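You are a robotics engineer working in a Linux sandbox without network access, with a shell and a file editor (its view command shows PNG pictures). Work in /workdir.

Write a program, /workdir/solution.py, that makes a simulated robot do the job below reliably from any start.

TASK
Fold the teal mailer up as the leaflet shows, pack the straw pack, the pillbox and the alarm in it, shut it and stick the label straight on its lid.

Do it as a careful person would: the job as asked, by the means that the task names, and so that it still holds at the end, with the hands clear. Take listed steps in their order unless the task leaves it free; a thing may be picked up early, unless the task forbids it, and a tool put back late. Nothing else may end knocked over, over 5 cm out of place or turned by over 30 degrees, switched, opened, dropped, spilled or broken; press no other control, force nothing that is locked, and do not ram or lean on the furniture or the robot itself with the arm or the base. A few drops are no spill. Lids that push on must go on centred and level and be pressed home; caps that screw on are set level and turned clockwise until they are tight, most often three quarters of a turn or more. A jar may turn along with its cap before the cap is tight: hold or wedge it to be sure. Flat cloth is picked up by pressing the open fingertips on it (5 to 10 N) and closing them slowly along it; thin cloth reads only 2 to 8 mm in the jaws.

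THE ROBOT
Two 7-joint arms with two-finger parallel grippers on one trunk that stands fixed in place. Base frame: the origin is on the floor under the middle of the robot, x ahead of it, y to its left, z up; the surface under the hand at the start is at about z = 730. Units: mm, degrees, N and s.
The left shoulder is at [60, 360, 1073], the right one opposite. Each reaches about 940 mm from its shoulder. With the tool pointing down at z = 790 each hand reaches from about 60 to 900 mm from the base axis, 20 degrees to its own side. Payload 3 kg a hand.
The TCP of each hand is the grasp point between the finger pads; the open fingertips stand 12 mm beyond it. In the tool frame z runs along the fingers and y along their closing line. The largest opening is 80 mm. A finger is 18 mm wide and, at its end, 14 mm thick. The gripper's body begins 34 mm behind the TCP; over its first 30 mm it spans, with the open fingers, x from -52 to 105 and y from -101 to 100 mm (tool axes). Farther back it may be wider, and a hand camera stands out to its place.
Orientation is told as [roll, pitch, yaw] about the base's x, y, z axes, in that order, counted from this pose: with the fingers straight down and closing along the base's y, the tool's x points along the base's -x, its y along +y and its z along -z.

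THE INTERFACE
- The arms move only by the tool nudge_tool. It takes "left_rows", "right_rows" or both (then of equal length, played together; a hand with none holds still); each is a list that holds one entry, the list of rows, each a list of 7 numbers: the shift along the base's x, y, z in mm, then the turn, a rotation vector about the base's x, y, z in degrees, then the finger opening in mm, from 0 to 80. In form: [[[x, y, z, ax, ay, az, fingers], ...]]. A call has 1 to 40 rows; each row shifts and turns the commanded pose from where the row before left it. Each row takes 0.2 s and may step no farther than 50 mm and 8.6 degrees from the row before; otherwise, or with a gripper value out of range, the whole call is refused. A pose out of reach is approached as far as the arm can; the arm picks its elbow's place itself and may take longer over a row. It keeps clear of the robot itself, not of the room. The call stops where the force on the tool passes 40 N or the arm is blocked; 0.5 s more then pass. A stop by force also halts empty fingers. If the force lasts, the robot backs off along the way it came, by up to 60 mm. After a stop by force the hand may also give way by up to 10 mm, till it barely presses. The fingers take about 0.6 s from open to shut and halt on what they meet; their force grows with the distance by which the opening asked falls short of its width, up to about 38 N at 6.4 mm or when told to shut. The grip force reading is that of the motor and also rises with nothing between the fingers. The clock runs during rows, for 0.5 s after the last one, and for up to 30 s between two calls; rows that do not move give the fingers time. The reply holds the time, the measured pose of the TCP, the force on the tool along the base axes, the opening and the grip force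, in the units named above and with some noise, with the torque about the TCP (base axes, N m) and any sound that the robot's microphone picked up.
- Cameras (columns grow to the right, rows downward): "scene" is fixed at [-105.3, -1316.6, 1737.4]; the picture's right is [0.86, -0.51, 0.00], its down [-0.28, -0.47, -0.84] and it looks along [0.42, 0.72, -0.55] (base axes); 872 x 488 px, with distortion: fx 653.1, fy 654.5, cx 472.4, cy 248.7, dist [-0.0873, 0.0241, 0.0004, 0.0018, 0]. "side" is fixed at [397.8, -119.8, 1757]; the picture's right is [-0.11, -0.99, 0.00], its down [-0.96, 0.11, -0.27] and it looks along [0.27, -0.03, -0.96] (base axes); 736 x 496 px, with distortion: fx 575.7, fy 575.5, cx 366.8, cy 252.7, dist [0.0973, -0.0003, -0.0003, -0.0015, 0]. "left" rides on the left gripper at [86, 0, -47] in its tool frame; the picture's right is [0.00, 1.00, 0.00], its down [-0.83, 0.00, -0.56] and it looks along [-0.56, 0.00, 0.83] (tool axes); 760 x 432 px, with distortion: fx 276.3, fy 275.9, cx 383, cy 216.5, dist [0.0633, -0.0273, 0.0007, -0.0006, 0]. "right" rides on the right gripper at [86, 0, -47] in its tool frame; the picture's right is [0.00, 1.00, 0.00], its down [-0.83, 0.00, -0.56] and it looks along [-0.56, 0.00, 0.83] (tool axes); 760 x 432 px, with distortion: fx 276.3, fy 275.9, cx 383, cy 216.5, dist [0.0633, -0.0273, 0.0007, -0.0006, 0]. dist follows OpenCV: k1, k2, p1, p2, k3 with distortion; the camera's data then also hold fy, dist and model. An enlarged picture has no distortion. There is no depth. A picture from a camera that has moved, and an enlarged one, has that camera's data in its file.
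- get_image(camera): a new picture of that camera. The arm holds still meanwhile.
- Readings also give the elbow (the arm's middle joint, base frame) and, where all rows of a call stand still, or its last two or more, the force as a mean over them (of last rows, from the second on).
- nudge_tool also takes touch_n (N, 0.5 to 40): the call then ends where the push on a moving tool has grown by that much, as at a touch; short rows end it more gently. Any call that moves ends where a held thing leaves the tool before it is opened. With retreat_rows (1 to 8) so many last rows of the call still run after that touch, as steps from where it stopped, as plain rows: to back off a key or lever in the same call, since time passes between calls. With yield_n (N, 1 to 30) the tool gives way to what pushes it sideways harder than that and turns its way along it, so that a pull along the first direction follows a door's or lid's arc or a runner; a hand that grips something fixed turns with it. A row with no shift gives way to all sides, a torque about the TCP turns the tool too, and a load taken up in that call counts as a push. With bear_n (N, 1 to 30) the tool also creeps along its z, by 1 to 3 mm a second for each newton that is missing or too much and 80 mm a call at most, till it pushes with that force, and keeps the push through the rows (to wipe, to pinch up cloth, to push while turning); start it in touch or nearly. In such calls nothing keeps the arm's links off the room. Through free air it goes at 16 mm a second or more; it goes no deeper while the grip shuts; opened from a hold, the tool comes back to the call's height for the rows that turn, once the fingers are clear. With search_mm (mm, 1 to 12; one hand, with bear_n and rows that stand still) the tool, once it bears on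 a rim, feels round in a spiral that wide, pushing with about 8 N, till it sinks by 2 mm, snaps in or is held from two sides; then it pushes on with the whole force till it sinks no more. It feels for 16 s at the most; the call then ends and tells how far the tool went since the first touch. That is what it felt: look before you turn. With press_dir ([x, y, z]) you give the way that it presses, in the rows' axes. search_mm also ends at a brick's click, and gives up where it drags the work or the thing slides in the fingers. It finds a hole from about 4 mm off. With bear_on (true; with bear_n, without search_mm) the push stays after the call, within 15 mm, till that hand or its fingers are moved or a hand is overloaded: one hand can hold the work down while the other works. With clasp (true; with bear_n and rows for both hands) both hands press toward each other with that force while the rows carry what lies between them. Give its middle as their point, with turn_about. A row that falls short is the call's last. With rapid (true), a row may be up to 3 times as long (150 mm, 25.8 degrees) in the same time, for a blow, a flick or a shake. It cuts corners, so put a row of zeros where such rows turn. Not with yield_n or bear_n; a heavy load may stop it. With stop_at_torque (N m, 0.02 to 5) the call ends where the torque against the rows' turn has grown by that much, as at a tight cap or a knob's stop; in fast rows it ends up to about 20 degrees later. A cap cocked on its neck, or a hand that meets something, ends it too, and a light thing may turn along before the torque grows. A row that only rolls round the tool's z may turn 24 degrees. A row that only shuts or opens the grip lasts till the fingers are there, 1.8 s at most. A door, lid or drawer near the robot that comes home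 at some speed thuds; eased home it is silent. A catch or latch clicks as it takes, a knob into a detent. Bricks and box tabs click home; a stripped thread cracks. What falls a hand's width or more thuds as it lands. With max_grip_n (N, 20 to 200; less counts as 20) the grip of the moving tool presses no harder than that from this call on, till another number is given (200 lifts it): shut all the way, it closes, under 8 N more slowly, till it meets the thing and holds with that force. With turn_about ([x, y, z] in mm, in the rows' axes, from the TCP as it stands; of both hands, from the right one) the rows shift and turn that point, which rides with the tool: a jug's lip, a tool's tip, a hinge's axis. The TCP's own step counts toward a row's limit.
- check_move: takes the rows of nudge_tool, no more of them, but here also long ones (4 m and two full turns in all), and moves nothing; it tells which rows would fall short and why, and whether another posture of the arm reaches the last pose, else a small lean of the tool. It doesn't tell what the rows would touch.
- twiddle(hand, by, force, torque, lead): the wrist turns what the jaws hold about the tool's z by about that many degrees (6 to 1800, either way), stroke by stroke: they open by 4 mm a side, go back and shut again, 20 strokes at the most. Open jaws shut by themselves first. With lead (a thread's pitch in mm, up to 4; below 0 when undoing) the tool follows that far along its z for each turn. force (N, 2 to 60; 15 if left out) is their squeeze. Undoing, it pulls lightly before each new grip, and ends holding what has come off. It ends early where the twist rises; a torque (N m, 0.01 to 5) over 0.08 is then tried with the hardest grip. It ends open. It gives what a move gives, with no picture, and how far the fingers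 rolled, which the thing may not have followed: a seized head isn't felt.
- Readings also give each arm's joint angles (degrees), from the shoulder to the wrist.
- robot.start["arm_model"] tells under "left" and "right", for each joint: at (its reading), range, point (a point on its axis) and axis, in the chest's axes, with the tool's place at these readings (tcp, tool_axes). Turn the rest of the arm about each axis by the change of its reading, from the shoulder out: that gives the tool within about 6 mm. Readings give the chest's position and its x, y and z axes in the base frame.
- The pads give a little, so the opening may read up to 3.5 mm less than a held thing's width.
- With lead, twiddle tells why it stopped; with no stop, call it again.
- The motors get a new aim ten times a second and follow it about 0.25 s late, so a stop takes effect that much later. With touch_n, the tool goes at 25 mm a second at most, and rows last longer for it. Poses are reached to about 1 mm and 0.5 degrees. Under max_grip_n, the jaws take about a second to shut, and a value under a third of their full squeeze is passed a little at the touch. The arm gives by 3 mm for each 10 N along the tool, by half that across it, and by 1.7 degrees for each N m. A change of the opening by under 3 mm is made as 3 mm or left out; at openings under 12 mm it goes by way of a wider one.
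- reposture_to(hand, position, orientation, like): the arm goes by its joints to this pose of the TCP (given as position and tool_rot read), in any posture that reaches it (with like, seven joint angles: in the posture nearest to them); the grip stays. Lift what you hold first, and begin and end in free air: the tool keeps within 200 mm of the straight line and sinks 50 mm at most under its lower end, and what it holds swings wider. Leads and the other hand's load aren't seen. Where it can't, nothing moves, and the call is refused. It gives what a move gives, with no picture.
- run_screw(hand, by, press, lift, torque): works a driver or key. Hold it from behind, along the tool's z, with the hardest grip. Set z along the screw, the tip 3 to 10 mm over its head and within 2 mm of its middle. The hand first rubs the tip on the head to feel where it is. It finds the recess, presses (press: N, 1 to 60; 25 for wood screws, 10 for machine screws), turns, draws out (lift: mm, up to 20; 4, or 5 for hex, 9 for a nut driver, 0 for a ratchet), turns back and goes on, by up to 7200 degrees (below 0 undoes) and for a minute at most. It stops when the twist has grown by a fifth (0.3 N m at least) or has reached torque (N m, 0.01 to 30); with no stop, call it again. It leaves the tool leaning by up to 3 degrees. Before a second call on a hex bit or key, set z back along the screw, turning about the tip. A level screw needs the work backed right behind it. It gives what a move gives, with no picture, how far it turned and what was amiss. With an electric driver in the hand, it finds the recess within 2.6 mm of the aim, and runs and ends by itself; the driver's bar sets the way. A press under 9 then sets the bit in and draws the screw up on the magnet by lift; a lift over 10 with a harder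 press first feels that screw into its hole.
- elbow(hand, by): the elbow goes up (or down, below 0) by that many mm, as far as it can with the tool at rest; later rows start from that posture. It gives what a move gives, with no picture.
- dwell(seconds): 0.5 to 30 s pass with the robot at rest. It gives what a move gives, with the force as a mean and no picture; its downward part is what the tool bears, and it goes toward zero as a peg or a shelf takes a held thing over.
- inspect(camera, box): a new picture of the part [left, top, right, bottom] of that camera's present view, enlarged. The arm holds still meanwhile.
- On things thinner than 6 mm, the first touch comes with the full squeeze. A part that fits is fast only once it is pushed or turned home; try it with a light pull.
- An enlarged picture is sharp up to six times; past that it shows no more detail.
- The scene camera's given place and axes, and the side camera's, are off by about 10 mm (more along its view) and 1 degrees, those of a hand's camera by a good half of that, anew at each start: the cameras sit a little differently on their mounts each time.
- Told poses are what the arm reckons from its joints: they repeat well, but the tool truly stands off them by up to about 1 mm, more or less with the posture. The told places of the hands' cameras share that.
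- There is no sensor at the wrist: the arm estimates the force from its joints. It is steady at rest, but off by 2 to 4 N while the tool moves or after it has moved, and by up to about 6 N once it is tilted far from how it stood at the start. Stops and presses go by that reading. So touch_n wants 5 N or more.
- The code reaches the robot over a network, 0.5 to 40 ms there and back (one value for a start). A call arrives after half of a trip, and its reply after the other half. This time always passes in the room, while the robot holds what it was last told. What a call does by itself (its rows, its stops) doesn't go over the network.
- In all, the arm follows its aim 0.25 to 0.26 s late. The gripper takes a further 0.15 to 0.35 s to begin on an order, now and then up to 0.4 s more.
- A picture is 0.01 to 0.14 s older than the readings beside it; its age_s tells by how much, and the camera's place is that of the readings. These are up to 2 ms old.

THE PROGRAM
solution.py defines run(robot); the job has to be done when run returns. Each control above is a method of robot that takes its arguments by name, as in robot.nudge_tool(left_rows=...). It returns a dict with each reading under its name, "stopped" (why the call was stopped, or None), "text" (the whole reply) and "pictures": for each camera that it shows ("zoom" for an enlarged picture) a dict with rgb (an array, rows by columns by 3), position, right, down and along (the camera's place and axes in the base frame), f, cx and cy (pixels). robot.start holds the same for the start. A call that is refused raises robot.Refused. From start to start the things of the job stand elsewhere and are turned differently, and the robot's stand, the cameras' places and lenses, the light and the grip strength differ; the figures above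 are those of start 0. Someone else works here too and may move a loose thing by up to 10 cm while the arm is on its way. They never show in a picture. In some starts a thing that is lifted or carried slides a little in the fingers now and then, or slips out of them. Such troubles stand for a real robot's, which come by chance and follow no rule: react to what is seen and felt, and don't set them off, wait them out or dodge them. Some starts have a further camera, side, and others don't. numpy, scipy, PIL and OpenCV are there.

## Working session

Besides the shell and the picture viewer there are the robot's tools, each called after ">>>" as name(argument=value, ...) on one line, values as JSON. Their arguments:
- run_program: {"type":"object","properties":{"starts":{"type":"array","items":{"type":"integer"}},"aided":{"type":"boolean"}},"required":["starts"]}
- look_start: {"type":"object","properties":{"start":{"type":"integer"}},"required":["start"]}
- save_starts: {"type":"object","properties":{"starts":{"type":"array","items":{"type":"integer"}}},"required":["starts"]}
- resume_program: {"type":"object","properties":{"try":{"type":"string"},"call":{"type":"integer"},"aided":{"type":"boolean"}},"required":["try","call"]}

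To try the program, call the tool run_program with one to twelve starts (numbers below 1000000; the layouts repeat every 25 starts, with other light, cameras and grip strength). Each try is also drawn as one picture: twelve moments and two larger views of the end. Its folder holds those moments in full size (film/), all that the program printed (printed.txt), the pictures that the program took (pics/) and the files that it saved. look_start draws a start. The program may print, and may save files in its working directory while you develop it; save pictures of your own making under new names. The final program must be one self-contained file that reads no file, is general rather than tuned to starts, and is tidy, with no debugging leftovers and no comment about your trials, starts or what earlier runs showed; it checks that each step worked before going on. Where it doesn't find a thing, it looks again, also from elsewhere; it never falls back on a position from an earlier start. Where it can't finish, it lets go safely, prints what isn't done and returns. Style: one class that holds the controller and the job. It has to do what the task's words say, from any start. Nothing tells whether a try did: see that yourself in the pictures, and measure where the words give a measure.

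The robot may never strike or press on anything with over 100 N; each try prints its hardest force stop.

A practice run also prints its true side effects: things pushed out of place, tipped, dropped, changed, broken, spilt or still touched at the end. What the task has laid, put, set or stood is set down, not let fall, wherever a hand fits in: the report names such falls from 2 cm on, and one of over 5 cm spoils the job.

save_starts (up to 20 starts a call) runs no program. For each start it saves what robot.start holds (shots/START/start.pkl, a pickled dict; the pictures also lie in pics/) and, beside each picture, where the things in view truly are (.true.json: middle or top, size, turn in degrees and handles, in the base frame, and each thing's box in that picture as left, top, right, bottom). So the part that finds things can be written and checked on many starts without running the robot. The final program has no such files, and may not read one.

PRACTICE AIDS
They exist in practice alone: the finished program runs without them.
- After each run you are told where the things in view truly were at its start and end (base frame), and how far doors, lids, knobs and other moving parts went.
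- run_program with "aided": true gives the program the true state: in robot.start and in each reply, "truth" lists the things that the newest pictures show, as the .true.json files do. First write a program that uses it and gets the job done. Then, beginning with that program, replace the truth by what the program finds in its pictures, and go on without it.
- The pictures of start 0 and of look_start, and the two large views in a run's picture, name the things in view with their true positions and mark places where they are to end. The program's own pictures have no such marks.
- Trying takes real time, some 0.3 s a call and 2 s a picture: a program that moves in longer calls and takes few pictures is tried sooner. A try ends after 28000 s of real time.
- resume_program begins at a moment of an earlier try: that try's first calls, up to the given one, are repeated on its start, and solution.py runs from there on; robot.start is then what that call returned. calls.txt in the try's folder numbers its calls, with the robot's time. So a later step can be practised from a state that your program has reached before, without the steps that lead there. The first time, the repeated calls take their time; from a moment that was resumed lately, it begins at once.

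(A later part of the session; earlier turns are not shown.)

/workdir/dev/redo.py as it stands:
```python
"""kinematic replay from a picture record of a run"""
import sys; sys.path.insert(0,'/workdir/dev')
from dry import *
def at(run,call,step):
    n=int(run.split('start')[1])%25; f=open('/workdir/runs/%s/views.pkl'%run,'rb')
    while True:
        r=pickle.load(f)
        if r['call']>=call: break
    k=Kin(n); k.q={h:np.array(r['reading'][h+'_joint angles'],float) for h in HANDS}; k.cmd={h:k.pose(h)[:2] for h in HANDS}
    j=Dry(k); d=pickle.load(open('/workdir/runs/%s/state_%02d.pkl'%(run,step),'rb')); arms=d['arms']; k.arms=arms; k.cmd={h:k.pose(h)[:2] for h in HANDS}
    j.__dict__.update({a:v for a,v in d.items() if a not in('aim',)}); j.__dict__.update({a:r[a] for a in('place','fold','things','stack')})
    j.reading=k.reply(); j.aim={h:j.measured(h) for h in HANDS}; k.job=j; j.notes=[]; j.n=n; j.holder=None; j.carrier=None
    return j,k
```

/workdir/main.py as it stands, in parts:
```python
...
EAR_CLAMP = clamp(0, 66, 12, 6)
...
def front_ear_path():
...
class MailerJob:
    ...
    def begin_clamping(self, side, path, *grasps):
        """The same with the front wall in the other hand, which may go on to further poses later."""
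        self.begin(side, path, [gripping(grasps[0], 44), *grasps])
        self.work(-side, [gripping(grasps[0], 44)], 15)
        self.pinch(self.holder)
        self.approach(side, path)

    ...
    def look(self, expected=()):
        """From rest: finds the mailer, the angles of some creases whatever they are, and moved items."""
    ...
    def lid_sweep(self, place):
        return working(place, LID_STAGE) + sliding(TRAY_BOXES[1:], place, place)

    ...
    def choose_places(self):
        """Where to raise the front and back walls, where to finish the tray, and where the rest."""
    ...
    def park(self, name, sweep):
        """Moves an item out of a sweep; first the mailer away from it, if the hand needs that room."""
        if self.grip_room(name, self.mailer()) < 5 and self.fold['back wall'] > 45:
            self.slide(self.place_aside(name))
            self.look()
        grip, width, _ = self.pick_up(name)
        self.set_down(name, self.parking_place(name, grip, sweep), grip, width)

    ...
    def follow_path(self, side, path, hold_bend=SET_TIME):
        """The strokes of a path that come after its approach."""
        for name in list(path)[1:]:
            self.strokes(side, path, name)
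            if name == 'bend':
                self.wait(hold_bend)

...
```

```bash
cd /workdir/dev; export OMP_NUM_THREADS=1 OPENBLAS_NUM_THREADS=1; cat > t_r.py <<'E'
from redo import *
for run,call,step,name,p in (('092_start302',66,1,'alarm',(852,36,116)),('092_start302',85,1,'alarm',(852,36,116)),('092_start302',110,1,'alarm',(852,36,116)),('092_start318',405,13,'straw pack',(857,200,112))):
    j,k=at(run,call,step); j.things[name]=np.array(p,float)
    if j.lid_place is None: j.choose_places()
    j.park(name,j.lid_sweep(j.lid_place)); j.look(); print(k.q,{a:round(float(v)) for a,v in k.worst.items()},j.notes)
for call in (155,):
    j,k=at('092_start318',call,5)
    j.begin_clamping(1,front_ear_path(),EAR_CLAMP); j.follow_path(1,front_ear_path()); print(k.q,{a:round(float(v)) for a,v in k.worst.items()})
E
python t_r.py; cat ../solution.py; cp ../main.py main_093.py
```

```text
{'left': array([ 36.,   9.,  -5., 121.,  16.,  45., -70.]), 'right': array([  7.,  -3.,  -4., 135.,  16.,  48., -97.])} {'arms': 120, 'hands': 161, 'room l': 10, 'reach l': 8, 'fix l': 40, 'link l': 128, 'item l': 12, 'room r': 39, 'reach r': 160, 'fix r': 147, 'link r': 411, 'item r': 368, 'posture': 0} ['grip alarm 36', 'park alarm [688. 284. 270.]']
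{'left': array([ 37.,   9.,  -7., 121.,  16.,  45., -70.]), 'right': array([  7.,  -3.,  -4., 135.,  16.,  48., -97.])} {'arms': 119, 'hands': 162, 'room l': 10, 'reach l': 8, 'fix l': 40, 'link l': 128, 'item l': 12, 'room r': 39, 'reach r': 159, 'fix r': 147, 'link r': 412, 'item r': 368, 'posture': 0} ['grip alarm 36', 'park alarm [688. 284. 270.]']
{'left': array([ 38.,   9.,  -7., 121.,  16.,  45., -70.]), 'right': array([  7.,  -3.,  -3., 135.,  16.,  48., -97.])} {'arms': 119, 'hands': 162, 'room l': 10, 'reach l': 8, 'fix l': 40, 'link l': 128, 'item l': 12, 'room r': 39, 'reach r': 159, 'fix r': 147, 'link r': 412, 'item r': 368, 'posture': 0} ['grip alarm 36', 'park alarm [688. 284. 270.]']
{'left': array([ 27., -11.,  -6., 145.,  15.,  42., -79.]), 'right': array([ 28., -11.,  -7., 145.,  15.,  42., -79.])} {'arms': 161, 'hands': 177, 'room l': 11, 'reach l': 6, 'fix l': 11, 'link l': 95, 'item l': 22, 'room r': 29, 'reach r': 111, 'fix r': 176, 'link r': 291, 'item r': 284, 'posture': 0} ['grip straw 20', 'park straw [700. 334. 270.]']
{'left': array([ 20.,  30.,  15., 133.,  -1.,   7., -58.]), 'right': array([-56.,  49.,  65., 137., -73.,  23.,  65.])} {'arms': 72, 'hands': 21, 'room l': 36, 'reach l': 148, 'fix l': 214, 'link l': 156, 'item l': 74, 'room r': 19, 'reach r': 61, 'fix r': 168, 'link r': 120, 'item r': 117, 'posture': 0}
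import sys; sys.path.insert(0,'/workdir/dev')
from wrap import *
def run(robot): go(robot)
```

>>> run_program(starts=[300,302,304,406,410,414,416,420,421,422,423,424], aided=true)

```text
start 300: the program ran to its end; ended at 1258 s after 594 calls; force stops 0; side effects: none; picture: runs/093_start300/film.png
truly, at the start (base frame, mm): teal mailer middle [615.0, -197.0, 731.0], turned -50.0 degrees; straw pack middle [654.0, 167.0, 738.0], turned -102.0 degrees; teal mailer inside top [618.0, -195.0, 733.0], turned -50.0 degrees; pillbox middle [544.0, 79.0, 738.0], turned -176.0 degrees; alarm middle [730.0, 230.0, 737.0], turned -99.0 degrees; label middle [617.0, -499.0, 805.0], turned -97.0 degrees; teal mailer right front ear middle [624.0, -336.0, 731.0], turned to -0.0 degrees (shut 90.0, open 0.0); teal mailer front wall middle [552.0, -250.0, 731.0], turned to 0.0 degrees (shut 90.0, open 0.0); teal mailer right outer wall middle [695.0, -293.0, 731.0], turned to -0.0 degrees (shut 90.0, open 0.0); teal mailer right wall top middle [717.0, -320.0, 731.0], turned to -0.0 degrees (shut 90.0, open 0.0); teal mailer right inner wall middle [739.0, -346.0, 731.0], turned to -0.0 degrees (shut 90.0, open 0.0); teal mailer right back ear middle [750.0, -231.0, 731.0], turned to 0.0 degrees (shut 90.0, open 0.0); label feeder middle [660.0, -505.0, 767.0], turned -97.0 degrees; teal mailer back wall middle [679.0, -144.0, 731.0], turned to -0.0 degrees (shut 90.0, open 0.0); teal mailer left front ear middle [480.0, -163.0, 731.0], turned to -0.0 degrees (shut 90.0, open 0.0); teal mailer left inner wall middle [491.0, -48.0, 731.0], turned to -0.0 degrees (shut 90.0, open 0.0)
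truly, at the end (base frame, mm): teal mailer middle [498.0, 37.0, 731.0], turned -90.0 degrees; teal mailer inside top [502.0, 37.0, 733.0], turned -90.0 degrees; alarm middle [499.0, 39.0, 772.0], turned -89.0 degrees; label middle [497.0, 16.0, 794.0], turned -89.0 degrees; teal mailer right wall top middle [498.0, -53.0, 794.0], turned to 93.4 degrees (shut 90.0, open 0.0); teal mailer left wall top middle [497.0, 127.0, 794.0], turned to 91.4 degrees (shut 90.0, open 0.0); teal mailer right lid wing middle [500.0, -43.0, 769.0], turned to 93.3 degrees (shut 90.0, open 0.0); teal mailer right outer wall middle [499.0, -56.0, 763.0], turned to 89.6 degrees (shut 90.0, open 0.0); teal mailer left lid wing middle [499.0, 118.0, 769.0], turned to 93.3 degrees (shut 90.0, open 0.0); teal mailer left outer wall middle [497.0, 131.0, 763.0], turned to 89.6 degrees (shut 90.0, open 0.0); teal mailer right inner wall middle [498.0, -49.0, 763.0], turned to 85.9 degrees (shut 90.0, open 0.0); teal mailer left inner wall middle [497.0, 124.0, 764.0], turned to 88.0 degrees (shut 90.0, open 0.0); teal mailer right front ear middle [469.0, -53.0, 762.0], turned to 89.5 degrees (shut 90.0, open 0.0); teal mailer right back ear middle [527.0, -53.0, 761.0], turned to 89.5 degrees (shut 90.0, open 0.0); teal mailer left front ear middle [468.0, 127.0, 762.0], turned to 89.4 degrees (shut 90.0, open 0.0); teal mailer left back ear middle [525.0, 128.0, 761.0], turned to 89.5 degrees (shut 90.0, open 0.0)
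truly, parts that move: teal mailer right front ear turns from 90 (shut) to 0 (open) degrees: -0 at the start, -19.6 to 153.3 on the way, 89.5 at the end; teal mailer front wall turns from 90 (shut) to 0 (open) degrees: 0 at the start, -0.2 to 143.5 on the way, 89.3 at the end; teal mailer right outer wall turns from 90 (shut) to 0 (open) degrees: -0 at the start, -0.1 to 90.4 on the way, 89.6 at the end; teal mailer right wall top turns from 90 (shut) to 0 (open) degrees: -0 at the start, -0 to 93.8 on the way, 93.4 at the end; teal mailer right inner wall turns from 90 (shut) to 0 (open) degrees: -0 at the start, -0 to 118.4 on the way, 85.9 at the end; teal mailer right back ear turns from 90 (shut) to 0 (open) degrees: 0 at the start, -8.6 to 151.7 on the way, 89.5 at the end; teal mailer back wall turns from 90 (shut) to 0 (open) degrees: -0 at the start, -0 to 145.3 on the way, 91.1 at the end; teal mailer left front ear turns from 90 (shut) to 0 (open) degrees: -0 at the start, -19.6 to 153.6 on the way, 89.4 at the end
The mailer is folded, packed, shut and labelled.

start 302: the program ran to its end; ended at 1319 s after 606 calls; force stops 0; side effects: none; picture: runs/093_start302/film.png
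truly, at the start (base frame, mm): teal mailer middle [550.0, -129.0, 731.0], turned -91.0 degrees; straw pack middle [551.0, 356.0, 738.0], turned 20.0 degrees; teal mailer inside top [554.0, -129.0, 733.0], turned -91.0 degrees; pillbox middle [744.0, 181.0, 738.0], turned -162.0 degrees; alarm middle [861.0, 8.0, 737.0], turned 115.0 degrees; label middle [613.0, -456.0, 805.0], turned -78.0 degrees; teal mailer right outer wall middle [549.0, -254.0, 731.0], turned to -0.0 degrees (shut 90.0, open 0.0); teal mailer left inner wall middle [552.0, 64.0, 731.0], turned to -0.0 degrees (shut 90.0, open 0.0); teal mailer right wall top middle [549.0, -289.0, 731.0], turned to -0.0 degrees (shut 90.0, open 0.0); teal mailer right front ear middle [468.0, -241.0, 731.0], turned to -0.0 degrees (shut 90.0, open 0.0); teal mailer right back ear middle [631.0, -243.0, 731.0], turned to 0.0 degrees (shut 90.0, open 0.0); teal mailer right inner wall middle [549.0, -323.0, 731.0], turned to -0.0 degrees (shut 90.0, open 0.0); teal mailer front wall middle [468.0, -129.0, 731.0], turned to 0.0 degrees (shut 90.0, open 0.0); teal mailer back wall middle [634.0, -130.0, 731.0], turned to -0.0 degrees (shut 90.0, open 0.0); teal mailer left wall top middle [552.0, 31.0, 731.0], turned to -0.0 degrees (shut 90.0, open 0.0); teal mailer right lid wing middle [714.0, -236.0, 731.0], turned to 0.0 degrees (shut 90.0, open 0.0)
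truly, at the end (base frame, mm): teal mailer middle [500.0, 58.0, 731.0], turned -89.0 degrees; straw pack middle [505.0, 59.0, 741.0], turned 91.0 degrees; teal mailer inside top [504.0, 58.0, 733.0], turned -89.0 degrees; pillbox middle [505.0, 57.0, 757.0], turned -89.0 degrees; alarm middle [504.0, 63.0, 772.0], turned -91.0 degrees; label middle [502.0, 42.0, 794.0], turned -90.0 degrees; teal mailer right wall top middle [502.0, -32.0, 794.0], turned to 93.8 degrees (shut 90.0, open 0.0); teal mailer left wall top middle [498.0, 149.0, 794.0], turned to 90.7 degrees (shut 90.0, open 0.0); teal mailer right lid wing middle [503.0, -22.0, 769.0], turned to 94.2 degrees (shut 90.0, open 0.0); teal mailer left lid wing middle [500.0, 140.0, 769.0], turned to 90.6 degrees (shut 90.0, open 0.0); teal mailer right outer wall middle [502.0, -35.0, 763.0], turned to 89.6 degrees (shut 90.0, open 0.0); teal mailer left outer wall middle [498.0, 152.0, 763.0], turned to 89.6 degrees (shut 90.0, open 0.0); teal mailer right inner wall middle [502.0, -28.0, 763.0], turned to 85.5 degrees (shut 90.0, open 0.0); teal mailer left inner wall middle [498.0, 145.0, 764.0], turned to 88.6 degrees (shut 90.0, open 0.0); teal mailer right front ear middle [473.0, -32.0, 762.0], turned to 89.5 degrees (shut 90.0, open 0.0); teal mailer left back ear middle [527.0, 149.0, 761.0], turned to 89.5 degrees (shut 90.0, open 0.0)
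truly, parts that move: teal mailer right outer wall turns from 90 (shut) to 0 (open) degrees: -0 at the start, -0.1 to 90.5 on the way, 89.6 at the end; teal mailer left inner wall turns from 90 (shut) to 0 (open) degrees: -0 at the start, -0 to 111.9 on the way, 88.6 at the end; teal mailer right wall top turns from 90 (shut) to 0 (open) degrees: -0 at the start, -0 to 94.1 on the way, 93.8 at the end; teal mailer right front ear turns from 90 (shut) to 0 (open) degrees: -0 at the start, -21.2 to 156.1 on the way, 89.5 at the end; teal mailer right back ear turns from 90 (shut) to 0 (open) degrees: 0 at the start, -12.7 to 151.4 on the way, 89.5 at the end; teal mailer right inner wall turns from 90 (shut) to 0 (open) degrees: -0 at the start, -0 to 118.4 on the way, 85.5 at the end; teal mailer front wall turns from 90 (shut) to 0 (open) degrees: 0 at the start, 0 to 144.1 on the way, 89.4 at the end; teal mailer back wall turns from 90 (shut) to 0 (open) degrees: -0 at the start, -0 to 147.9 on the way, 91 at the end
Interrupted: the item slipped out of the fingers
The mailer is folded, packed, shut and labelled.

start 304: the program ran to its end; ended at 1227 s after 565 calls; force stops 1, the hardest at 40 N; side effects: none; picture: runs/093_start304/film.png
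truly, at the start (base frame, mm): teal mailer middle [434.0, -172.0, 731.0], turned -78.0 degrees; straw pack middle [606.0, 267.0, 738.0], turned 71.0 degrees; teal mailer inside top [438.0, -171.0, 733.0], turned -78.0 degrees; pillbox middle [662.0, 127.0, 738.0], turned 164.0 degrees; alarm middle [513.0, 139.0, 737.0], turned 169.0 degrees; label middle [605.0, -410.0, 805.0], turned -98.0 degrees; teal mailer right back ear middle [537.0, -265.0, 731.0], turned to 0.0 degrees (shut 90.0, open 0.0); teal mailer right outer wall middle [460.0, -294.0, 731.0], turned to -0.0 degrees (shut 90.0, open 0.0); teal mailer right wall top middle [467.0, -328.0, 731.0], turned to -0.0 degrees (shut 90.0, open 0.0); teal mailer back wall middle [515.0, -154.0, 731.0], turned to -0.0 degrees (shut 90.0, open 0.0); teal mailer right lid wing middle [616.0, -240.0, 731.0], turned to 0.0 degrees (shut 90.0, open 0.0); teal mailer right inner wall middle [474.0, -361.0, 731.0], turned to -0.0 degrees (shut 90.0, open 0.0); teal mailer left lid wing middle [573.0, -35.0, 731.0], turned to 0.0 degrees (shut 90.0, open 0.0); teal mailer right front ear middle [377.0, -299.0, 731.0], turned to -0.0 degrees (shut 90.0, open 0.0); teal mailer lid middle [595.0, -138.0, 731.0], turned to -0.0 degrees (shut 90.0, open 0.0); teal mailer front wall middle [353.0, -189.0, 731.0], turned to 0.0 degrees (shut 90.0, open 0.0)
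truly, at the end (base frame, mm): teal mailer middle [477.0, -4.0, 731.0], turned -90.0 degrees; straw pack middle [481.0, -2.0, 741.0], turned 89.0 degrees; teal mailer inside top [481.0, -4.0, 733.0], turned -90.0 degrees; pillbox middle [480.0, -3.0, 757.0], turned 90.0 degrees; alarm middle [478.0, -1.0, 772.0], turned 88.0 degrees; label middle [479.0, -24.0, 794.0], turned -90.0 degrees; teal mailer left wall top middle [477.0, 87.0, 794.0], turned to 91.1 degrees (shut 90.0, open 0.0); teal mailer right wall top middle [476.0, -94.0, 794.0], turned to 93.9 degrees (shut 90.0, open 0.0); teal mailer right lid wing middle [478.0, -85.0, 769.0], turned to 91.3 degrees (shut 90.0, open 0.0); teal mailer left lid wing middle [479.0, 77.0, 769.0], turned to 93.6 degrees (shut 90.0, open 0.0); teal mailer left outer wall middle [477.0, 90.0, 763.0], turned to 89.6 degrees (shut 90.0, open 0.0); teal mailer right outer wall middle [476.0, -97.0, 763.0], turned to 89.6 degrees (shut 90.0, open 0.0); teal mailer left inner wall middle [477.0, 83.0, 764.0], turned to 88.2 degrees (shut 90.0, open 0.0); teal mailer right inner wall middle [476.0, -90.0, 763.0], turned to 85.5 degrees (shut 90.0, open 0.0); teal mailer left front ear middle [448.0, 87.0, 762.0], turned to 89.4 degrees (shut 90.0, open 0.0); teal mailer right front ear middle [447.0, -93.0, 762.0], turned to 89.4 degrees (shut 90.0, open 0.0)
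truly, parts that move: teal mailer right back ear turns from 90 (shut) to 0 (open) degrees: 0 at the start, -10.3 to 149.5 on the way, 89.5 at the end; teal mailer right outer wall turns from 90 (shut) to 0 (open) degrees: -0 at the start, -0.1 to 90.4 on the way, 89.6 at the end; teal mailer right wall top turns from 90 (shut) to 0 (open) degrees: -0 at the start, -0 to 94.2 on the way, 93.9 at the end; teal mailer back wall turns from 90 (shut) to 0 (open) degrees: -0 at the start, -0 to 146.4 on the way, 91.1 at the end; teal mailer right lid wing turns from 90 (shut) to 0 (open) degrees: 0 at the start, -1.4 to 156.9 on the way, 91.3 at the end; teal mailer right inner wall turns from 90 (shut) to 0 (open) degrees: -0 at the start, -0 to 117.9 on the way, 85.5 at the end; teal mailer left lid wing turns from 90 (shut) to 0 (open) degrees: 0 at the start, -1.7 to 160 on the way, 93.6 at the end; teal mailer right front ear turns from 90 (shut) to 0 (open) degrees: -0 at the start, -17.1 to 151.1 on the way, 89.4 at the end
The mailer is folded, packed, shut and labelled.

start 406: the program ran to its end; ended at 1244 s after 582 calls; force stops 0; side effects: none; picture: runs/093_start406/film.png
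truly, at the start (base frame, mm): teal mailer middle [420.0, -37.0, 731.0], turned -94.0 degrees; straw pack middle [598.0, 343.0, 738.0], turned -98.0 degrees; teal mailer inside top [424.0, -38.0, 733.0], turned -94.0 degrees; pillbox middle [693.0, 340.0, 738.0], turned 52.0 degrees; alarm middle [385.0, 362.0, 737.0], turned -114.0 degrees; label middle [622.0, -354.0, 805.0], turned -68.0 degrees; teal mailer lid middle [584.0, -48.0, 731.0], turned to -0.0 degrees (shut 90.0, open 0.0); teal mailer right lid wing middle [577.0, -153.0, 731.0], turned to 0.0 degrees (shut 90.0, open 0.0); teal mailer tuck flap middle [662.0, -52.0, 731.0], turned to -0.0 degrees (shut 90.0, open 0.0); teal mailer back wall middle [503.0, -43.0, 731.0], turned to -0.0 degrees (shut 90.0, open 0.0); teal mailer right back ear middle [494.0, -155.0, 731.0], turned to 0.0 degrees (shut 90.0, open 0.0); teal mailer left lid wing middle [590.0, 57.0, 731.0], turned to 0.0 degrees (shut 90.0, open 0.0); teal mailer left back ear middle [508.0, 70.0, 731.0], turned to 0.0 degrees (shut 90.0, open 0.0); teal mailer right outer wall middle [412.0, -162.0, 731.0], turned to -0.0 degrees (shut 90.0, open 0.0); leaflet middle [837.0, -2.0, 863.0], turned -76.0 degrees; teal mailer right wall top middle [410.0, -197.0, 731.0], turned to -0.0 degrees (shut 90.0, open 0.0)
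truly, at the end (base frame, mm): teal mailer middle [476.0, -1.0, 731.0], turned -89.0 degrees; straw pack middle [481.0, 1.0, 741.0], turned -89.0 degrees; teal mailer inside top [480.0, -1.0, 733.0], turned -89.0 degrees; pillbox middle [479.0, -2.0, 757.0], turned 92.0 degrees; alarm middle [477.0, 0.0, 772.0], turned -87.0 degrees; label middle [479.0, -23.0, 794.0], turned -88.0 degrees; teal mailer right wall top middle [478.0, -91.0, 794.0], turned to 93.8 degrees (shut 90.0, open 0.0); teal mailer left wall top middle [475.0, 89.0, 794.0], turned to 90.9 degrees (shut 90.0, open 0.0); teal mailer right lid wing middle [480.0, -83.0, 769.0], turned to 91.1 degrees (shut 90.0, open 0.0); teal mailer left lid wing middle [476.0, 79.0, 769.0], turned to 94.3 degrees (shut 90.0, open 0.0); teal mailer right outer wall middle [478.0, -95.0, 763.0], turned to 89.6 degrees (shut 90.0, open 0.0); teal mailer left outer wall middle [475.0, 92.0, 763.0], turned to 89.6 degrees (shut 90.0, open 0.0); teal mailer right inner wall middle [478.0, -87.0, 763.0], turned to 85.5 degrees (shut 90.0, open 0.0); teal mailer left inner wall middle [475.0, 85.0, 764.0], turned to 88.5 degrees (shut 90.0, open 0.0); teal mailer right front ear middle [449.0, -92.0, 762.0], turned to 89.4 degrees (shut 90.0, open 0.0); teal mailer left front ear middle [445.0, 88.0, 762.0], turned to 89.4 degrees (shut 90.0, open 0.0)
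truly, parts that move: teal mailer lid turns from 90 (shut) to 0 (open) degrees: -0 at the start, -101.4 to 91.5 on the way, 91.5 at the end; teal mailer right lid wing turns from 90 (shut) to 0 (open) degrees: 0 at the start, 0 to 156.7 on the way, 91.1 at the end; teal mailer tuck flap turns from 90 (shut) to 0 (open) degrees: -0 at the start, -0.9 to 117.9 on the way, 88.1 at the end; teal mailer back wall turns from 90 (shut) to 0 (open) degrees: -0 at the start, -0 to 146.9 on the way, 91.1 at the end; teal mailer right back ear turns from 90 (shut) to 0 (open) degrees: 0 at the start, -11.1 to 149.3 on the way, 89.5 at the end; teal mailer left lid wing turns from 90 (shut) to 0 (open) degrees: 0 at the start, -2 to 158.1 on the way, 94.3 at the end; teal mailer left back ear turns from 90 (shut) to 0 (open) degrees: 0 at the start, -25.1 to 148.9 on the way, 89.5 at the end; teal mailer right outer wall turns from 90 (shut) to 0 (open) degrees: -0 at the start, -0.1 to 90.5 on the way, 89.6 at the end
The mailer is folded, packed, shut and labelled.

start 410: the program ran to its end; ended at 1339 s after 635 calls; force stops 0; side effects: none; picture: runs/093_start410/film.png
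truly, at the start (base frame, mm): teal mailer middle [584.0, 60.0, 731.0], turned 38.0 degrees; straw pack middle [685.0, 277.0, 738.0], turned 12.0 degrees; teal mailer inside top [581.0, 63.0, 733.0], turned 38.0 degrees; pillbox middle [901.0, 338.0, 738.0], turned 41.0 degrees; alarm middle [520.0, 407.0, 737.0], turned 91.0 degrees; label middle [815.0, -351.0, 805.0], turned -69.0 degrees; teal mailer right lid wing middle [564.0, 254.0, 731.0], turned to 0.0 degrees (shut 90.0, open 0.0); teal mailer tuck flap middle [433.0, 249.0, 731.0], turned to -0.0 degrees (shut 90.0, open 0.0); teal mailer lid middle [481.0, 189.0, 731.0], turned to -0.0 degrees (shut 90.0, open 0.0); teal mailer right back ear middle [621.0, 194.0, 731.0], turned to 0.0 degrees (shut 90.0, open 0.0); teal mailer back wall middle [532.0, 125.0, 731.0], turned to -0.0 degrees (shut 90.0, open 0.0); teal mailer left front ear middle [546.0, -74.0, 731.0], turned to -0.0 degrees (shut 90.0, open 0.0); teal mailer left lid wing middle [399.0, 123.0, 731.0], turned to 0.0 degrees (shut 90.0, open 0.0); teal mailer left outer wall middle [486.0, -18.0, 731.0], turned to -0.0 degrees (shut 90.0, open 0.0); teal mailer left wall top middle [458.0, -40.0, 731.0], turned to -0.0 degrees (shut 90.0, open 0.0); teal mailer left inner wall middle [432.0, -61.0, 731.0], turned to -0.0 degrees (shut 90.0, open 0.0)
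truly, at the end (base frame, mm): teal mailer middle [504.0, 56.0, 731.0], turned -91.0 degrees; straw pack middle [510.0, 56.0, 741.0], turned 89.0 degrees; teal mailer inside top [508.0, 56.0, 733.0], turned -91.0 degrees; pillbox middle [510.0, 57.0, 757.0], turned -91.0 degrees; label middle [504.0, 35.0, 794.0], turned -91.0 degrees; teal mailer left wall top middle [505.0, 146.0, 794.0], turned to 91.0 degrees (shut 90.0, open 0.0); teal mailer right wall top middle [502.0, -35.0, 794.0], turned to 93.1 degrees (shut 90.0, open 0.0); teal mailer left lid wing middle [507.0, 136.0, 769.0], turned to 94.3 degrees (shut 90.0, open 0.0); teal mailer right lid wing middle [504.0, -25.0, 769.0], turned to 94.2 degrees (shut 90.0, open 0.0); teal mailer left outer wall middle [505.0, 149.0, 763.0], turned to 89.6 degrees (shut 90.0, open 0.0); teal mailer right outer wall middle [502.0, -38.0, 763.0], turned to 89.6 degrees (shut 90.0, open 0.0); teal mailer left inner wall middle [505.0, 142.0, 764.0], turned to 88.4 degrees (shut 90.0, open 0.0); teal mailer right inner wall middle [502.0, -31.0, 763.0], turned to 86.3 degrees (shut 90.0, open 0.0); teal mailer left front ear middle [476.0, 146.0, 762.0], turned to 89.4 degrees (shut 90.0, open 0.0); teal mailer right back ear middle [531.0, -35.0, 761.0], turned to 89.5 degrees (shut 90.0, open 0.0); teal mailer left back ear middle [534.0, 145.0, 761.0], turned to 89.5 degrees (shut 90.0, open 0.0)
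truly, parts that move: teal mailer right lid wing turns from 90 (shut) to 0 (open) degrees: 0 at the start, -1.4 to 158.9 on the way, 94.2 at the end; teal mailer tuck flap turns from 90 (shut) to 0 (open) degrees: -0 at the start, -0.2 to 117.9 on the way, 88.1 at the end; teal mailer lid turns from 90 (shut) to 0 (open) degrees: -0 at the start, -100.3 to 91.5 on the way, 91.5 at the end; teal mailer right back ear turns from 90 (shut) to 0 (open) degrees: 0 at the start, -9.5 to 151.1 on the way, 89.5 at the end; teal mailer back wall turns from 90 (shut) to 0 (open) degrees: -0 at the start, -0.1 to 145.9 on the way, 91.1 at the end; teal mailer left front ear turns from 90 (shut) to 0 (open) degrees: -0 at the start, -22.3 to 154.4 on the way, 89.4 at the end; teal mailer left lid wing turns from 90 (shut) to 0 (open) degrees: 0 at the start, -1.7 to 158.5 on the way, 94.3 at the end; teal mailer left outer wall turns from 90 (shut) to 0 (open) degrees: -0 at the start, -0.4 to 90.4 on the way, 89.6 at the end
Interrupted: the label could not be made out
The mailer is folded, packed, shut and labelled.

start 414: the program ran to its end; ended at 1246 s after 594 calls; force stops 0; side effects: none; picture: runs/093_start414/film.png
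truly, at the start (base frame, mm): teal mailer middle [599.0, -141.0, 731.0], turned -115.0 degrees; straw pack middle [626.0, 282.0, 738.0], turned -100.0 degrees; teal mailer inside top [602.0, -143.0, 733.0], turned -115.0 degrees; pillbox middle [787.0, 292.0, 738.0], turned -89.0 degrees; alarm middle [536.0, 232.0, 737.0], turned -85.0 degrees; label middle [841.0, -440.0, 805.0], turned -112.0 degrees; teal mailer right outer wall middle [545.0, -254.0, 731.0], turned to -0.0 degrees (shut 90.0, open 0.0); teal mailer right wall top middle [530.0, -285.0, 731.0], turned to -0.0 degrees (shut 90.0, open 0.0); teal mailer right inner wall middle [516.0, -316.0, 731.0], turned to -0.0 degrees (shut 90.0, open 0.0); teal mailer right front ear middle [477.0, -208.0, 731.0], turned to -0.0 degrees (shut 90.0, open 0.0); teal mailer right back ear middle [624.0, -278.0, 731.0], turned to 0.0 degrees (shut 90.0, open 0.0); teal mailer front wall middle [524.0, -106.0, 731.0], turned to 0.0 degrees (shut 90.0, open 0.0); teal mailer back wall middle [674.0, -177.0, 731.0], turned to -0.0 degrees (shut 90.0, open 0.0); teal mailer right lid wing middle [702.0, -306.0, 731.0], turned to 0.0 degrees (shut 90.0, open 0.0); teal mailer lid middle [747.0, -211.0, 731.0], turned to -0.0 degrees (shut 90.0, open 0.0); teal mailer left outer wall middle [652.0, -28.0, 731.0], turned to -0.0 degrees (shut 90.0, open 0.0)
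truly, at the end (base frame, mm): teal mailer middle [501.0, 56.0, 731.0], turned -90.0 degrees; straw pack middle [506.0, 53.0, 741.0], turned -91.0 degrees; teal mailer inside top [505.0, 56.0, 733.0], turned -90.0 degrees; pillbox middle [505.0, 54.0, 757.0], turned -89.0 degrees; alarm middle [502.0, 54.0, 772.0], turned -90.0 degrees; label middle [499.0, 36.0, 794.0], turned -89.0 degrees; teal mailer right wall top middle [502.0, -34.0, 794.0], turned to 93.1 degrees (shut 90.0, open 0.0); teal mailer left wall top middle [501.0, 146.0, 794.0], turned to 91.1 degrees (shut 90.0, open 0.0); teal mailer right lid wing middle [503.0, -25.0, 769.0], turned to 93.3 degrees (shut 90.0, open 0.0); teal mailer left lid wing middle [502.0, 137.0, 769.0], turned to 93.2 degrees (shut 90.0, open 0.0); teal mailer right outer wall middle [502.0, -38.0, 763.0], turned to 89.6 degrees (shut 90.0, open 0.0); teal mailer left outer wall middle [501.0, 149.0, 763.0], turned to 89.6 degrees (shut 90.0, open 0.0); teal mailer right inner wall middle [502.0, -31.0, 763.0], turned to 86.2 degrees (shut 90.0, open 0.0); teal mailer left inner wall middle [501.0, 142.0, 764.0], turned to 88.3 degrees (shut 90.0, open 0.0); teal mailer right front ear middle [472.0, -34.0, 762.0], turned to 89.5 degrees (shut 90.0, open 0.0); teal mailer left front ear middle [471.0, 146.0, 762.0], turned to 89.4 degrees (shut 90.0, open 0.0)
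truly, parts that move: teal mailer right outer wall turns from 90 (shut) to 0 (open) degrees: -0 at the start, -0.1 to 90.4 on the way, 89.6 at the end; teal mailer right wall top turns from 90 (shut) to 0 (open) degrees: -0 at the start, -0 to 93.7 on the way, 93.1 at the end; teal mailer right inner wall turns from 90 (shut) to 0 (open) degrees: -0 at the start, -0 to 120.5 on the way, 86.2 at the end; teal mailer right front ear turns from 90 (shut) to 0 (open) degrees: -0 at the start, -20.8 to 155.8 on the way, 89.5 at the end; teal mailer right back ear turns from 90 (shut) to 0 (open) degrees: 0 at the start, -1 to 150.3 on the way, 89.5 at the end; teal mailer front wall turns from 90 (shut) to 0 (open) degrees: 0 at the start, 0 to 143.9 on the way, 89.3 at the end; teal mailer back wall turns from 90 (shut) to 0 (open) degrees: -0 at the start, -0 to 143.2 on the way, 91.1 at the end; teal mailer right lid wing turns from 90 (shut) to 0 (open) degrees: 0 at the start, -1.4 to 156.7 on the way, 93.3 at the end
Interrupted: the item slipped out of the fingers
Gave up (the label does not lie straight on the lid). Not done: smooth the label down.

start 416: the program ran to its end; ended at 1292 s after 594 calls; force stops 0; side effects: none; picture: runs/093_start416/film.png
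truly, at the start (base frame, mm): teal mailer middle [387.0, 33.0, 731.0], turned -81.0 degrees; straw pack middle [494.0, 496.0, 738.0], turned -2.0 degrees; teal mailer inside top [391.0, 34.0, 733.0], turned -81.0 degrees; pillbox middle [432.0, 360.0, 738.0], turned 139.0 degrees; alarm middle [468.0, 258.0, 737.0], turned 141.0 degrees; label middle [467.0, -302.0, 805.0], turned -119.0 degrees; teal mailer right lid wing middle [566.0, -45.0, 731.0], turned to 0.0 degrees (shut 90.0, open 0.0); teal mailer tuck flap middle [626.0, 71.0, 731.0], turned to -0.0 degrees (shut 90.0, open 0.0); teal mailer right back ear middle [485.0, -65.0, 731.0], turned to 0.0 degrees (shut 90.0, open 0.0); teal mailer left inner wall middle [356.0, 224.0, 731.0], turned to -0.0 degrees (shut 90.0, open 0.0); leaflet middle [877.0, 82.0, 863.0], turned -107.0 degrees; teal mailer lid middle [549.0, 59.0, 731.0], turned to -0.0 degrees (shut 90.0, open 0.0); teal mailer left wall top middle [362.0, 191.0, 731.0], turned to -0.0 degrees (shut 90.0, open 0.0); teal mailer left back ear middle [450.0, 157.0, 731.0], turned to 0.0 degrees (shut 90.0, open 0.0); label feeder middle [505.0, -323.0, 767.0], turned -119.0 degrees; teal mailer left outer wall middle [367.0, 157.0, 731.0], turned to -0.0 degrees (shut 90.0, open 0.0)
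truly, at the end (base frame, mm): teal mailer middle [500.0, 56.0, 731.0], turned -91.0 degrees; straw pack middle [505.0, 57.0, 741.0], turned -91.0 degrees; teal mailer inside top [504.0, 56.0, 733.0], turned -91.0 degrees; pillbox middle [502.0, 55.0, 757.0], turned 88.0 degrees; alarm middle [502.0, 60.0, 772.0], turned 89.0 degrees; label middle [501.0, 34.0, 794.0], turned -91.0 degrees; teal mailer right wall top middle [498.0, -35.0, 794.0], turned to 93.9 degrees (shut 90.0, open 0.0); teal mailer left wall top middle [501.0, 146.0, 794.0], turned to 90.5 degrees (shut 90.0, open 0.0); teal mailer right lid wing middle [500.0, -24.0, 769.0], turned to 95.5 degrees (shut 90.0, open 0.0); teal mailer right outer wall middle [498.0, -38.0, 763.0], turned to 89.6 degrees (shut 90.0, open 0.0); teal mailer left lid wing middle [502.0, 137.0, 769.0], turned to 90.4 degrees (shut 90.0, open 0.0); teal mailer right inner wall middle [498.0, -31.0, 763.0], turned to 85.5 degrees (shut 90.0, open 0.0); teal mailer left outer wall middle [501.0, 149.0, 763.0], turned to 89.6 degrees (shut 90.0, open 0.0); teal mailer right front ear middle [469.0, -34.0, 762.0], turned to 89.4 degrees (shut 90.0, open 0.0); teal mailer left inner wall middle [501.0, 142.0, 764.0], turned to 88.9 degrees (shut 90.0, open 0.0); teal mailer right back ear middle [526.0, -35.0, 761.0], turned to 89.5 degrees (shut 90.0, open 0.0)
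truly, parts that move: teal mailer right lid wing turns from 90 (shut) to 0 (open) degrees: 0 at the start, -1.4 to 160.3 on the way, 95.5 at the end; teal mailer tuck flap turns from 90 (shut) to 0 (open) degrees: -0 at the start, -0.6 to 117.9 on the way, 88.1 at the end; teal mailer right back ear turns from 90 (shut) to 0 (open) degrees: 0 at the start, -10.8 to 151.5 on the way, 89.5 at the end; teal mailer left inner wall turns from 90 (shut) to 0 (open) degrees: -0 at the start, -0 to 114.1 on the way, 88.9 at the end; teal mailer lid turns from 90 (shut) to 0 (open) degrees: -0 at the start, -101.1 to 91.5 on the way, 91.5 at the end; teal mailer left wall top turns from 90 (shut) to 0 (open) degrees: -0 at the start, -0 to 97.7 on the way, 90.5 at the end; teal mailer left back ear turns from 90 (shut) to 0 (open) degrees: 0 at the start, -24.4 to 149.1 on the way, 89.5 at the end; teal mailer left outer wall turns from 90 (shut) to 0 (open) degrees: -0 at the start, -0.1 to 90.4 on the way, 89.6 at the end
The mailer is folded, packed, shut and labelled.

start 420: the program ran to its end; ended at 1298 s after 603 calls; force stops 1, the hardest at 40 N; side effects: none; picture: runs/093_start420/film.png
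truly, at the start (base frame, mm): teal mailer middle [516.0, -14.0, 731.0], turned 7.0 degrees; straw pack middle [721.0, 231.0, 738.0], turned 122.0 degrees; teal mailer inside top [515.0, -10.0, 733.0], turned 7.0 degrees; pillbox middle [632.0, 370.0, 738.0], turned 141.0 degrees; alarm middle [486.0, 324.0, 737.0], turned 81.0 degrees; label middle [599.0, -314.0, 805.0], turned -87.0 degrees; label feeder middle [642.0, -312.0, 767.0], turned -87.0 degrees; teal mailer front wall middle [526.0, -96.0, 731.0], turned to 0.0 degrees (shut 90.0, open 0.0); teal mailer right front ear middle [637.0, -81.0, 731.0], turned to -0.0 degrees (shut 90.0, open 0.0); teal mailer tuck flap middle [485.0, 227.0, 731.0], turned to -0.0 degrees (shut 90.0, open 0.0); teal mailer left front ear middle [414.0, -109.0, 731.0], turned to -0.0 degrees (shut 90.0, open 0.0); teal mailer right outer wall middle [640.0, 2.0, 731.0], turned to -0.0 degrees (shut 90.0, open 0.0); teal mailer lid middle [495.0, 149.0, 731.0], turned to -0.0 degrees (shut 90.0, open 0.0); teal mailer right wall top middle [674.0, 6.0, 731.0], turned to -0.0 degrees (shut 90.0, open 0.0); teal mailer right lid wing middle [599.0, 162.0, 731.0], turned to 0.0 degrees (shut 90.0, open 0.0); teal mailer right inner wall middle [708.0, 10.0, 731.0], turned to -0.0 degrees (shut 90.0, open 0.0)
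truly, at the end (base frame, mm): teal mailer middle [501.0, 39.0, 731.0], turned -91.0 degrees; straw pack middle [507.0, 40.0, 741.0], turned 89.0 degrees; teal mailer inside top [505.0, 38.0, 733.0], turned -91.0 degrees; pillbox middle [506.0, 38.0, 757.0], turned 89.0 degrees; alarm middle [505.0, 40.0, 772.0], turned 88.0 degrees; label middle [503.0, 17.0, 794.0], turned -91.0 degrees; teal mailer right wall top middle [500.0, -52.0, 794.0], turned to 93.8 degrees (shut 90.0, open 0.0); teal mailer left wall top middle [502.0, 129.0, 794.0], turned to 90.8 degrees (shut 90.0, open 0.0); teal mailer right lid wing middle [502.0, -42.0, 769.0], turned to 93.0 degrees (shut 90.0, open 0.0); teal mailer right outer wall middle [500.0, -55.0, 763.0], turned to 89.6 degrees (shut 90.0, open 0.0); teal mailer left lid wing middle [504.0, 119.0, 769.0], turned to 93.8 degrees (shut 90.0, open 0.0); teal mailer left outer wall middle [502.0, 132.0, 763.0], turned to 89.6 degrees (shut 90.0, open 0.0); teal mailer right inner wall middle [500.0, -48.0, 763.0], turned to 85.5 degrees (shut 90.0, open 0.0); teal mailer left inner wall middle [502.0, 125.0, 764.0], turned to 88.6 degrees (shut 90.0, open 0.0); teal mailer right back ear middle [528.0, -52.0, 761.0], turned to 89.5 degrees (shut 90.0, open 0.0); teal mailer right front ear middle [471.0, -51.0, 762.0], turned to 89.4 degrees (shut 90.0, open 0.0)
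truly, parts that move: teal mailer front wall turns from 90 (shut) to 0 (open) degrees: 0 at the start, 0 to 144.9 on the way, 89.4 at the end; teal mailer right front ear turns from 90 (shut) to 0 (open) degrees: -0 at the start, -23.4 to 154.7 on the way, 89.4 at the end; teal mailer tuck flap turns from 90 (shut) to 0 (open) degrees: -0 at the start, -0.1 to 117.4 on the way, 88.1 at the end; teal mailer left front ear turns from 90 (shut) to 0 (open) degrees: -0 at the start, -23.4 to 157.5 on the way, 89.4 at the end; teal mailer right outer wall turns from 90 (shut) to 0 (open) degrees: -0 at the start, -0.1 to 90.4 on the way, 89.6 at the end; teal mailer lid turns from 90 (shut) to 0 (open) degrees: -0 at the start, -100.3 to 91.5 on the way, 91.5 at the end; teal mailer right wall top turns from 90 (shut) to 0 (open) degrees: -0 at the start, -0 to 94.1 on the way, 93.8 at the end; teal mailer right lid wing turns from 90 (shut) to 0 (open) degrees: 0 at the start, 0 to 156.4 on the way, 93 at the end
The mailer is folded, packed, shut and labelled.

start 421: the program ran to its end; ended at 1174 s after 552 calls; force stops 0; side effects: none; picture: runs/093_start421/film.png
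truly, at the start (base frame, mm): teal mailer middle [473.0, -53.0, 731.0], turned -96.0 degrees; straw pack middle [715.0, 138.0, 738.0], turned 120.0 degrees; teal mailer inside top [477.0, -54.0, 733.0], turned -96.0 degrees; pillbox middle [817.0, 346.0, 738.0], turned 18.0 degrees; alarm middle [646.0, 298.0, 737.0], turned 99.0 degrees; label middle [705.0, -344.0, 805.0], turned -72.0 degrees; teal mailer left inner wall middle [495.0, 140.0, 731.0], turned to -0.0 degrees (shut 90.0, open 0.0); teal mailer left wall top middle [491.0, 106.0, 731.0], turned to -0.0 degrees (shut 90.0, open 0.0); label feeder middle [745.0, -330.0, 767.0], turned -72.0 degrees; teal mailer left outer wall middle [487.0, 71.0, 731.0], turned to -0.0 degrees (shut 90.0, open 0.0); teal mailer right lid wing middle [625.0, -176.0, 731.0], turned to 0.0 degrees (shut 90.0, open 0.0); teal mailer left back ear middle [567.0, 50.0, 731.0], turned to 0.0 degrees (shut 90.0, open 0.0); teal mailer right back ear middle [542.0, -174.0, 731.0], turned to 0.0 degrees (shut 90.0, open 0.0); teal mailer left front ear middle [405.0, 68.0, 731.0], turned to -0.0 degrees (shut 90.0, open 0.0); teal mailer left lid wing middle [648.0, 33.0, 731.0], turned to 0.0 degrees (shut 90.0, open 0.0); teal mailer lid middle [637.0, -71.0, 731.0], turned to -0.0 degrees (shut 90.0, open 0.0)
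truly, at the end (base frame, mm): teal mailer middle [475.0, -3.0, 731.0], turned -90.0 degrees; straw pack middle [478.0, -3.0, 741.0], turned 90.0 degrees; teal mailer inside top [479.0, -3.0, 733.0], turned -90.0 degrees; pillbox middle [478.0, -2.0, 757.0], turned 91.0 degrees; label middle [477.0, -23.0, 794.0], turned -90.0 degrees; teal mailer right wall top middle [475.0, -93.0, 794.0], turned to 93.8 degrees (shut 90.0, open 0.0); teal mailer left wall top middle [474.0, 87.0, 794.0], turned to 91.3 degrees (shut 90.0, open 0.0); teal mailer right lid wing middle [477.0, -83.0, 769.0], turned to 94.1 degrees (shut 90.0, open 0.0); teal mailer right outer wall middle [475.0, -96.0, 763.0], turned to 89.6 degrees (shut 90.0, open 0.0); teal mailer left lid wing middle [476.0, 77.0, 769.0], turned to 94.8 degrees (shut 90.0, open 0.0); teal mailer left outer wall middle [474.0, 91.0, 763.0], turned to 89.6 degrees (shut 90.0, open 0.0); teal mailer right inner wall middle [475.0, -89.0, 763.0], turned to 85.5 degrees (shut 90.0, open 0.0); teal mailer left inner wall middle [474.0, 84.0, 764.0], turned to 88.1 degrees (shut 90.0, open 0.0); teal mailer right front ear middle [446.0, -93.0, 762.0], turned to 89.4 degrees (shut 90.0, open 0.0); teal mailer right back ear middle [503.0, -93.0, 761.0], turned to 89.5 degrees (shut 90.0, open 0.0); teal mailer left front ear middle [445.0, 87.0, 762.0], turned to 89.4 degrees (shut 90.0, open 0.0)
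truly, parts that move: teal mailer left inner wall turns from 90 (shut) to 0 (open) degrees: -0 at the start, -0 to 104.7 on the way, 88.1 at the end; teal mailer left wall top turns from 90 (shut) to 0 (open) degrees: -0 at the start, -0 to 99.3 on the way, 91.3 at the end; teal mailer left outer wall turns from 90 (shut) to 0 (open) degrees: -0 at the start, -0.1 to 90.4 on the way, 89.6 at the end; teal mailer right lid wing turns from 90 (shut) to 0 (open) degrees: 0 at the start, 0 to 159.2 on the way, 94.1 at the end; teal mailer left back ear turns from 90 (shut) to 0 (open) degrees: 0 at the start, -19.2 to 147.8 on the way, 89.5 at the end; teal mailer right back ear turns from 90 (shut) to 0 (open) degrees: 0 at the start, -7.5 to 149 on the way, 89.5 at the end; teal mailer left front ear turns from 90 (shut) to 0 (open) degrees: -0 at the start, -21.6 to 154.1 on the way, 89.4 at the end; teal mailer left lid wing turns from 90 (shut) to 0 (open) degrees: 0 at the start, -2 to 159.2 on the way, 94.8 at the end
The mailer is folded, packed, shut and labelled.

start 422: the program ran to its end; ended at 1318 s after 627 calls; force stops 0; side effects: none; picture: runs/093_start422/film.png
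truly, at the start (base frame, mm): teal mailer middle [668.0, -165.0, 731.0], turned 165.0 degrees; straw pack middle [562.0, 284.0, 738.0], turned -33.0 degrees; teal mailer inside top [667.0, -169.0, 733.0], turned 165.0 degrees; pillbox middle [700.0, 108.0, 738.0], turned 149.0 degrees; alarm middle [581.0, 102.0, 737.0], turned -9.0 degrees; label middle [590.0, -566.0, 805.0], turned -78.0 degrees; teal mailer right front ear middle [581.0, -57.0, 731.0], turned to -0.0 degrees (shut 90.0, open 0.0); teal mailer right lid wing middle [523.0, -296.0, 731.0], turned to 0.0 degrees (shut 90.0, open 0.0); teal mailer right back ear middle [538.0, -214.0, 731.0], turned to 0.0 degrees (shut 90.0, open 0.0); teal mailer right inner wall middle [481.0, -114.0, 731.0], turned to -0.0 degrees (shut 90.0, open 0.0); teal mailer right wall top middle [514.0, -123.0, 731.0], turned to -0.0 degrees (shut 90.0, open 0.0); teal mailer right outer wall middle [548.0, -132.0, 731.0], turned to -0.0 degrees (shut 90.0, open 0.0); teal mailer front wall middle [690.0, -86.0, 731.0], turned to 0.0 degrees (shut 90.0, open 0.0); teal mailer lid middle [624.0, -324.0, 731.0], turned to -0.0 degrees (shut 90.0, open 0.0); teal mailer back wall middle [646.0, -246.0, 731.0], turned to -0.0 degrees (shut 90.0, open 0.0); teal mailer tuck flap middle [603.0, -399.0, 731.0], turned to -0.0 degrees (shut 90.0, open 0.0)
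truly, at the end (base frame, mm): teal mailer middle [495.0, 35.0, 731.0], turned -91.0 degrees; teal mailer inside top [499.0, 35.0, 733.0], turned -91.0 degrees; pillbox middle [498.0, 36.0, 757.0], turned 88.0 degrees; alarm middle [496.0, 38.0, 772.0], turned -91.0 degrees; label middle [497.0, 15.0, 794.0], turned -91.0 degrees; teal mailer left wall top middle [497.0, 126.0, 795.0], turned to 90.4 degrees (shut 90.0, open 0.0); teal mailer right wall top middle [493.0, -55.0, 794.0], turned to 93.6 degrees (shut 90.0, open 0.0); teal mailer right lid wing middle [494.0, -45.0, 769.0], turned to 92.9 degrees (shut 90.0, open 0.0); teal mailer left lid wing middle [498.0, 115.0, 769.0], turned to 94.7 degrees (shut 90.0, open 0.0); teal mailer left outer wall middle [497.0, 129.0, 763.0], turned to 89.6 degrees (shut 90.0, open 0.0); teal mailer right outer wall middle [492.0, -58.0, 763.0], turned to 89.6 degrees (shut 90.0, open 0.0); teal mailer left inner wall middle [497.0, 122.0, 764.0], turned to 88.9 degrees (shut 90.0, open 0.0); teal mailer right inner wall middle [493.0, -51.0, 763.0], turned to 85.7 degrees (shut 90.0, open 0.0); teal mailer left front ear middle [468.0, 126.0, 762.0], turned to 89.5 degrees (shut 90.0, open 0.0); teal mailer right back ear middle [521.0, -55.0, 761.0], turned to 89.5 degrees (shut 90.0, open 0.0); teal mailer right front ear middle [463.0, -54.0, 762.0], turned to 89.4 degrees (shut 90.0, open 0.0)
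truly, parts that move: teal mailer right front ear turns from 90 (shut) to 0 (open) degrees: -0 at the start, -13.2 to 149.5 on the way, 89.4 at the end; teal mailer right lid wing turns from 90 (shut) to 0 (open) degrees: 0 at the start, 0 to 156.7 on the way, 92.9 at the end; teal mailer right back ear turns from 90 (shut) to 0 (open) degrees: 0 at the start, -6.4 to 148.5 on the way, 89.5 at the end; teal mailer right inner wall turns from 90 (shut) to 0 (open) degrees: -0 at the start, -0 to 118.5 on the way, 85.7 at the end; teal mailer right wall top turns from 90 (shut) to 0 (open) degrees: -0 at the start, -0 to 94.1 on the way, 93.6 at the end; teal mailer right outer wall turns from 90 (shut) to 0 (open) degrees: -0 at the start, -1.3 to 90.4 on the way, 89.6 at the end; teal mailer front wall turns from 90 (shut) to 0 (open) degrees: 0 at the start, -0.3 to 141.3 on the way, 89.3 at the end; teal mailer lid turns from 90 (shut) to 0 (open) degrees: -0 at the start, -100.4 to 91.5 on the way, 91.5 at the end
The mailer is folded, packed, shut and labelled.

start 423: the program ran to its end; ended at 1280 s after 597 calls; force stops 0; side effects: none; picture: runs/093_start423/film.png
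truly, at the start (base frame, mm): teal mailer middle [439.0, -27.0, 731.0], turned -69.0 degrees; straw pack middle [528.0, 374.0, 738.0], turned -150.0 degrees; teal mailer inside top [442.0, -25.0, 733.0], turned -69.0 degrees; pillbox middle [619.0, 284.0, 738.0], turned 9.0 degrees; alarm middle [478.0, 250.0, 737.0], turned -132.0 degrees; label middle [483.0, -383.0, 805.0], turned -64.0 degrees; teal mailer right back ear middle [555.0, -102.0, 731.0], turned to 0.0 degrees (shut 90.0, open 0.0); teal mailer right inner wall middle [508.0, -207.0, 731.0], turned to -0.0 degrees (shut 90.0, open 0.0); teal mailer right wall top middle [496.0, -176.0, 731.0], turned to -0.0 degrees (shut 90.0, open 0.0); teal mailer right outer wall middle [484.0, -143.0, 731.0], turned to -0.0 degrees (shut 90.0, open 0.0); teal mailer right lid wing middle [630.0, -65.0, 731.0], turned to 0.0 degrees (shut 90.0, open 0.0); teal mailer left inner wall middle [369.0, 154.0, 731.0], turned to -0.0 degrees (shut 90.0, open 0.0); label feeder middle [522.0, -364.0, 767.0], turned -64.0 degrees; teal mailer left wall top middle [381.0, 123.0, 731.0], turned to -0.0 degrees (shut 90.0, open 0.0); teal mailer left back ear middle [474.0, 108.0, 731.0], turned to 0.0 degrees (shut 90.0, open 0.0); teal mailer back wall middle [516.0, 3.0, 731.0], turned to -0.0 degrees (shut 90.0, open 0.0)
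truly, at the end (base frame, mm): teal mailer middle [477.0, -2.0, 731.0], turned -90.0 degrees; teal mailer inside top [481.0, -2.0, 733.0], turned -90.0 degrees; pillbox middle [481.0, -2.0, 757.0], turned 90.0 degrees; alarm middle [479.0, 0.0, 772.0], turned -89.0 degrees; label middle [478.0, -23.0, 794.0], turned -90.0 degrees; teal mailer right wall top middle [477.0, -92.0, 794.0], turned to 94.1 degrees (shut 90.0, open 0.0); teal mailer left wall top middle [476.0, 89.0, 794.0], turned to 90.5 degrees (shut 90.0, open 0.0); teal mailer right lid wing middle [479.0, -81.0, 769.0], turned to 95.7 degrees (shut 90.0, open 0.0); teal mailer left lid wing middle [478.0, 79.0, 769.0], turned to 93.1 degrees (shut 90.0, open 0.0); teal mailer right outer wall middle [477.0, -95.0, 763.0], turned to 89.6 degrees (shut 90.0, open 0.0); teal mailer left outer wall middle [476.0, 92.0, 763.0], turned to 89.6 degrees (shut 90.0, open 0.0); teal mailer right inner wall middle [477.0, -88.0, 763.0], turned to 85.3 degrees (shut 90.0, open 0.0); teal mailer left inner wall middle [476.0, 85.0, 764.0], turned to 88.8 degrees (shut 90.0, open 0.0); teal mailer right front ear middle [448.0, -92.0, 762.0], turned to 89.4 degrees (shut 90.0, open 0.0); teal mailer right back ear middle [505.0, -92.0, 761.0], turned to 89.5 degrees (shut 90.0, open 0.0); teal mailer left front ear middle [447.0, 88.0, 762.0], turned to 89.4 degrees (shut 90.0, open 0.0)
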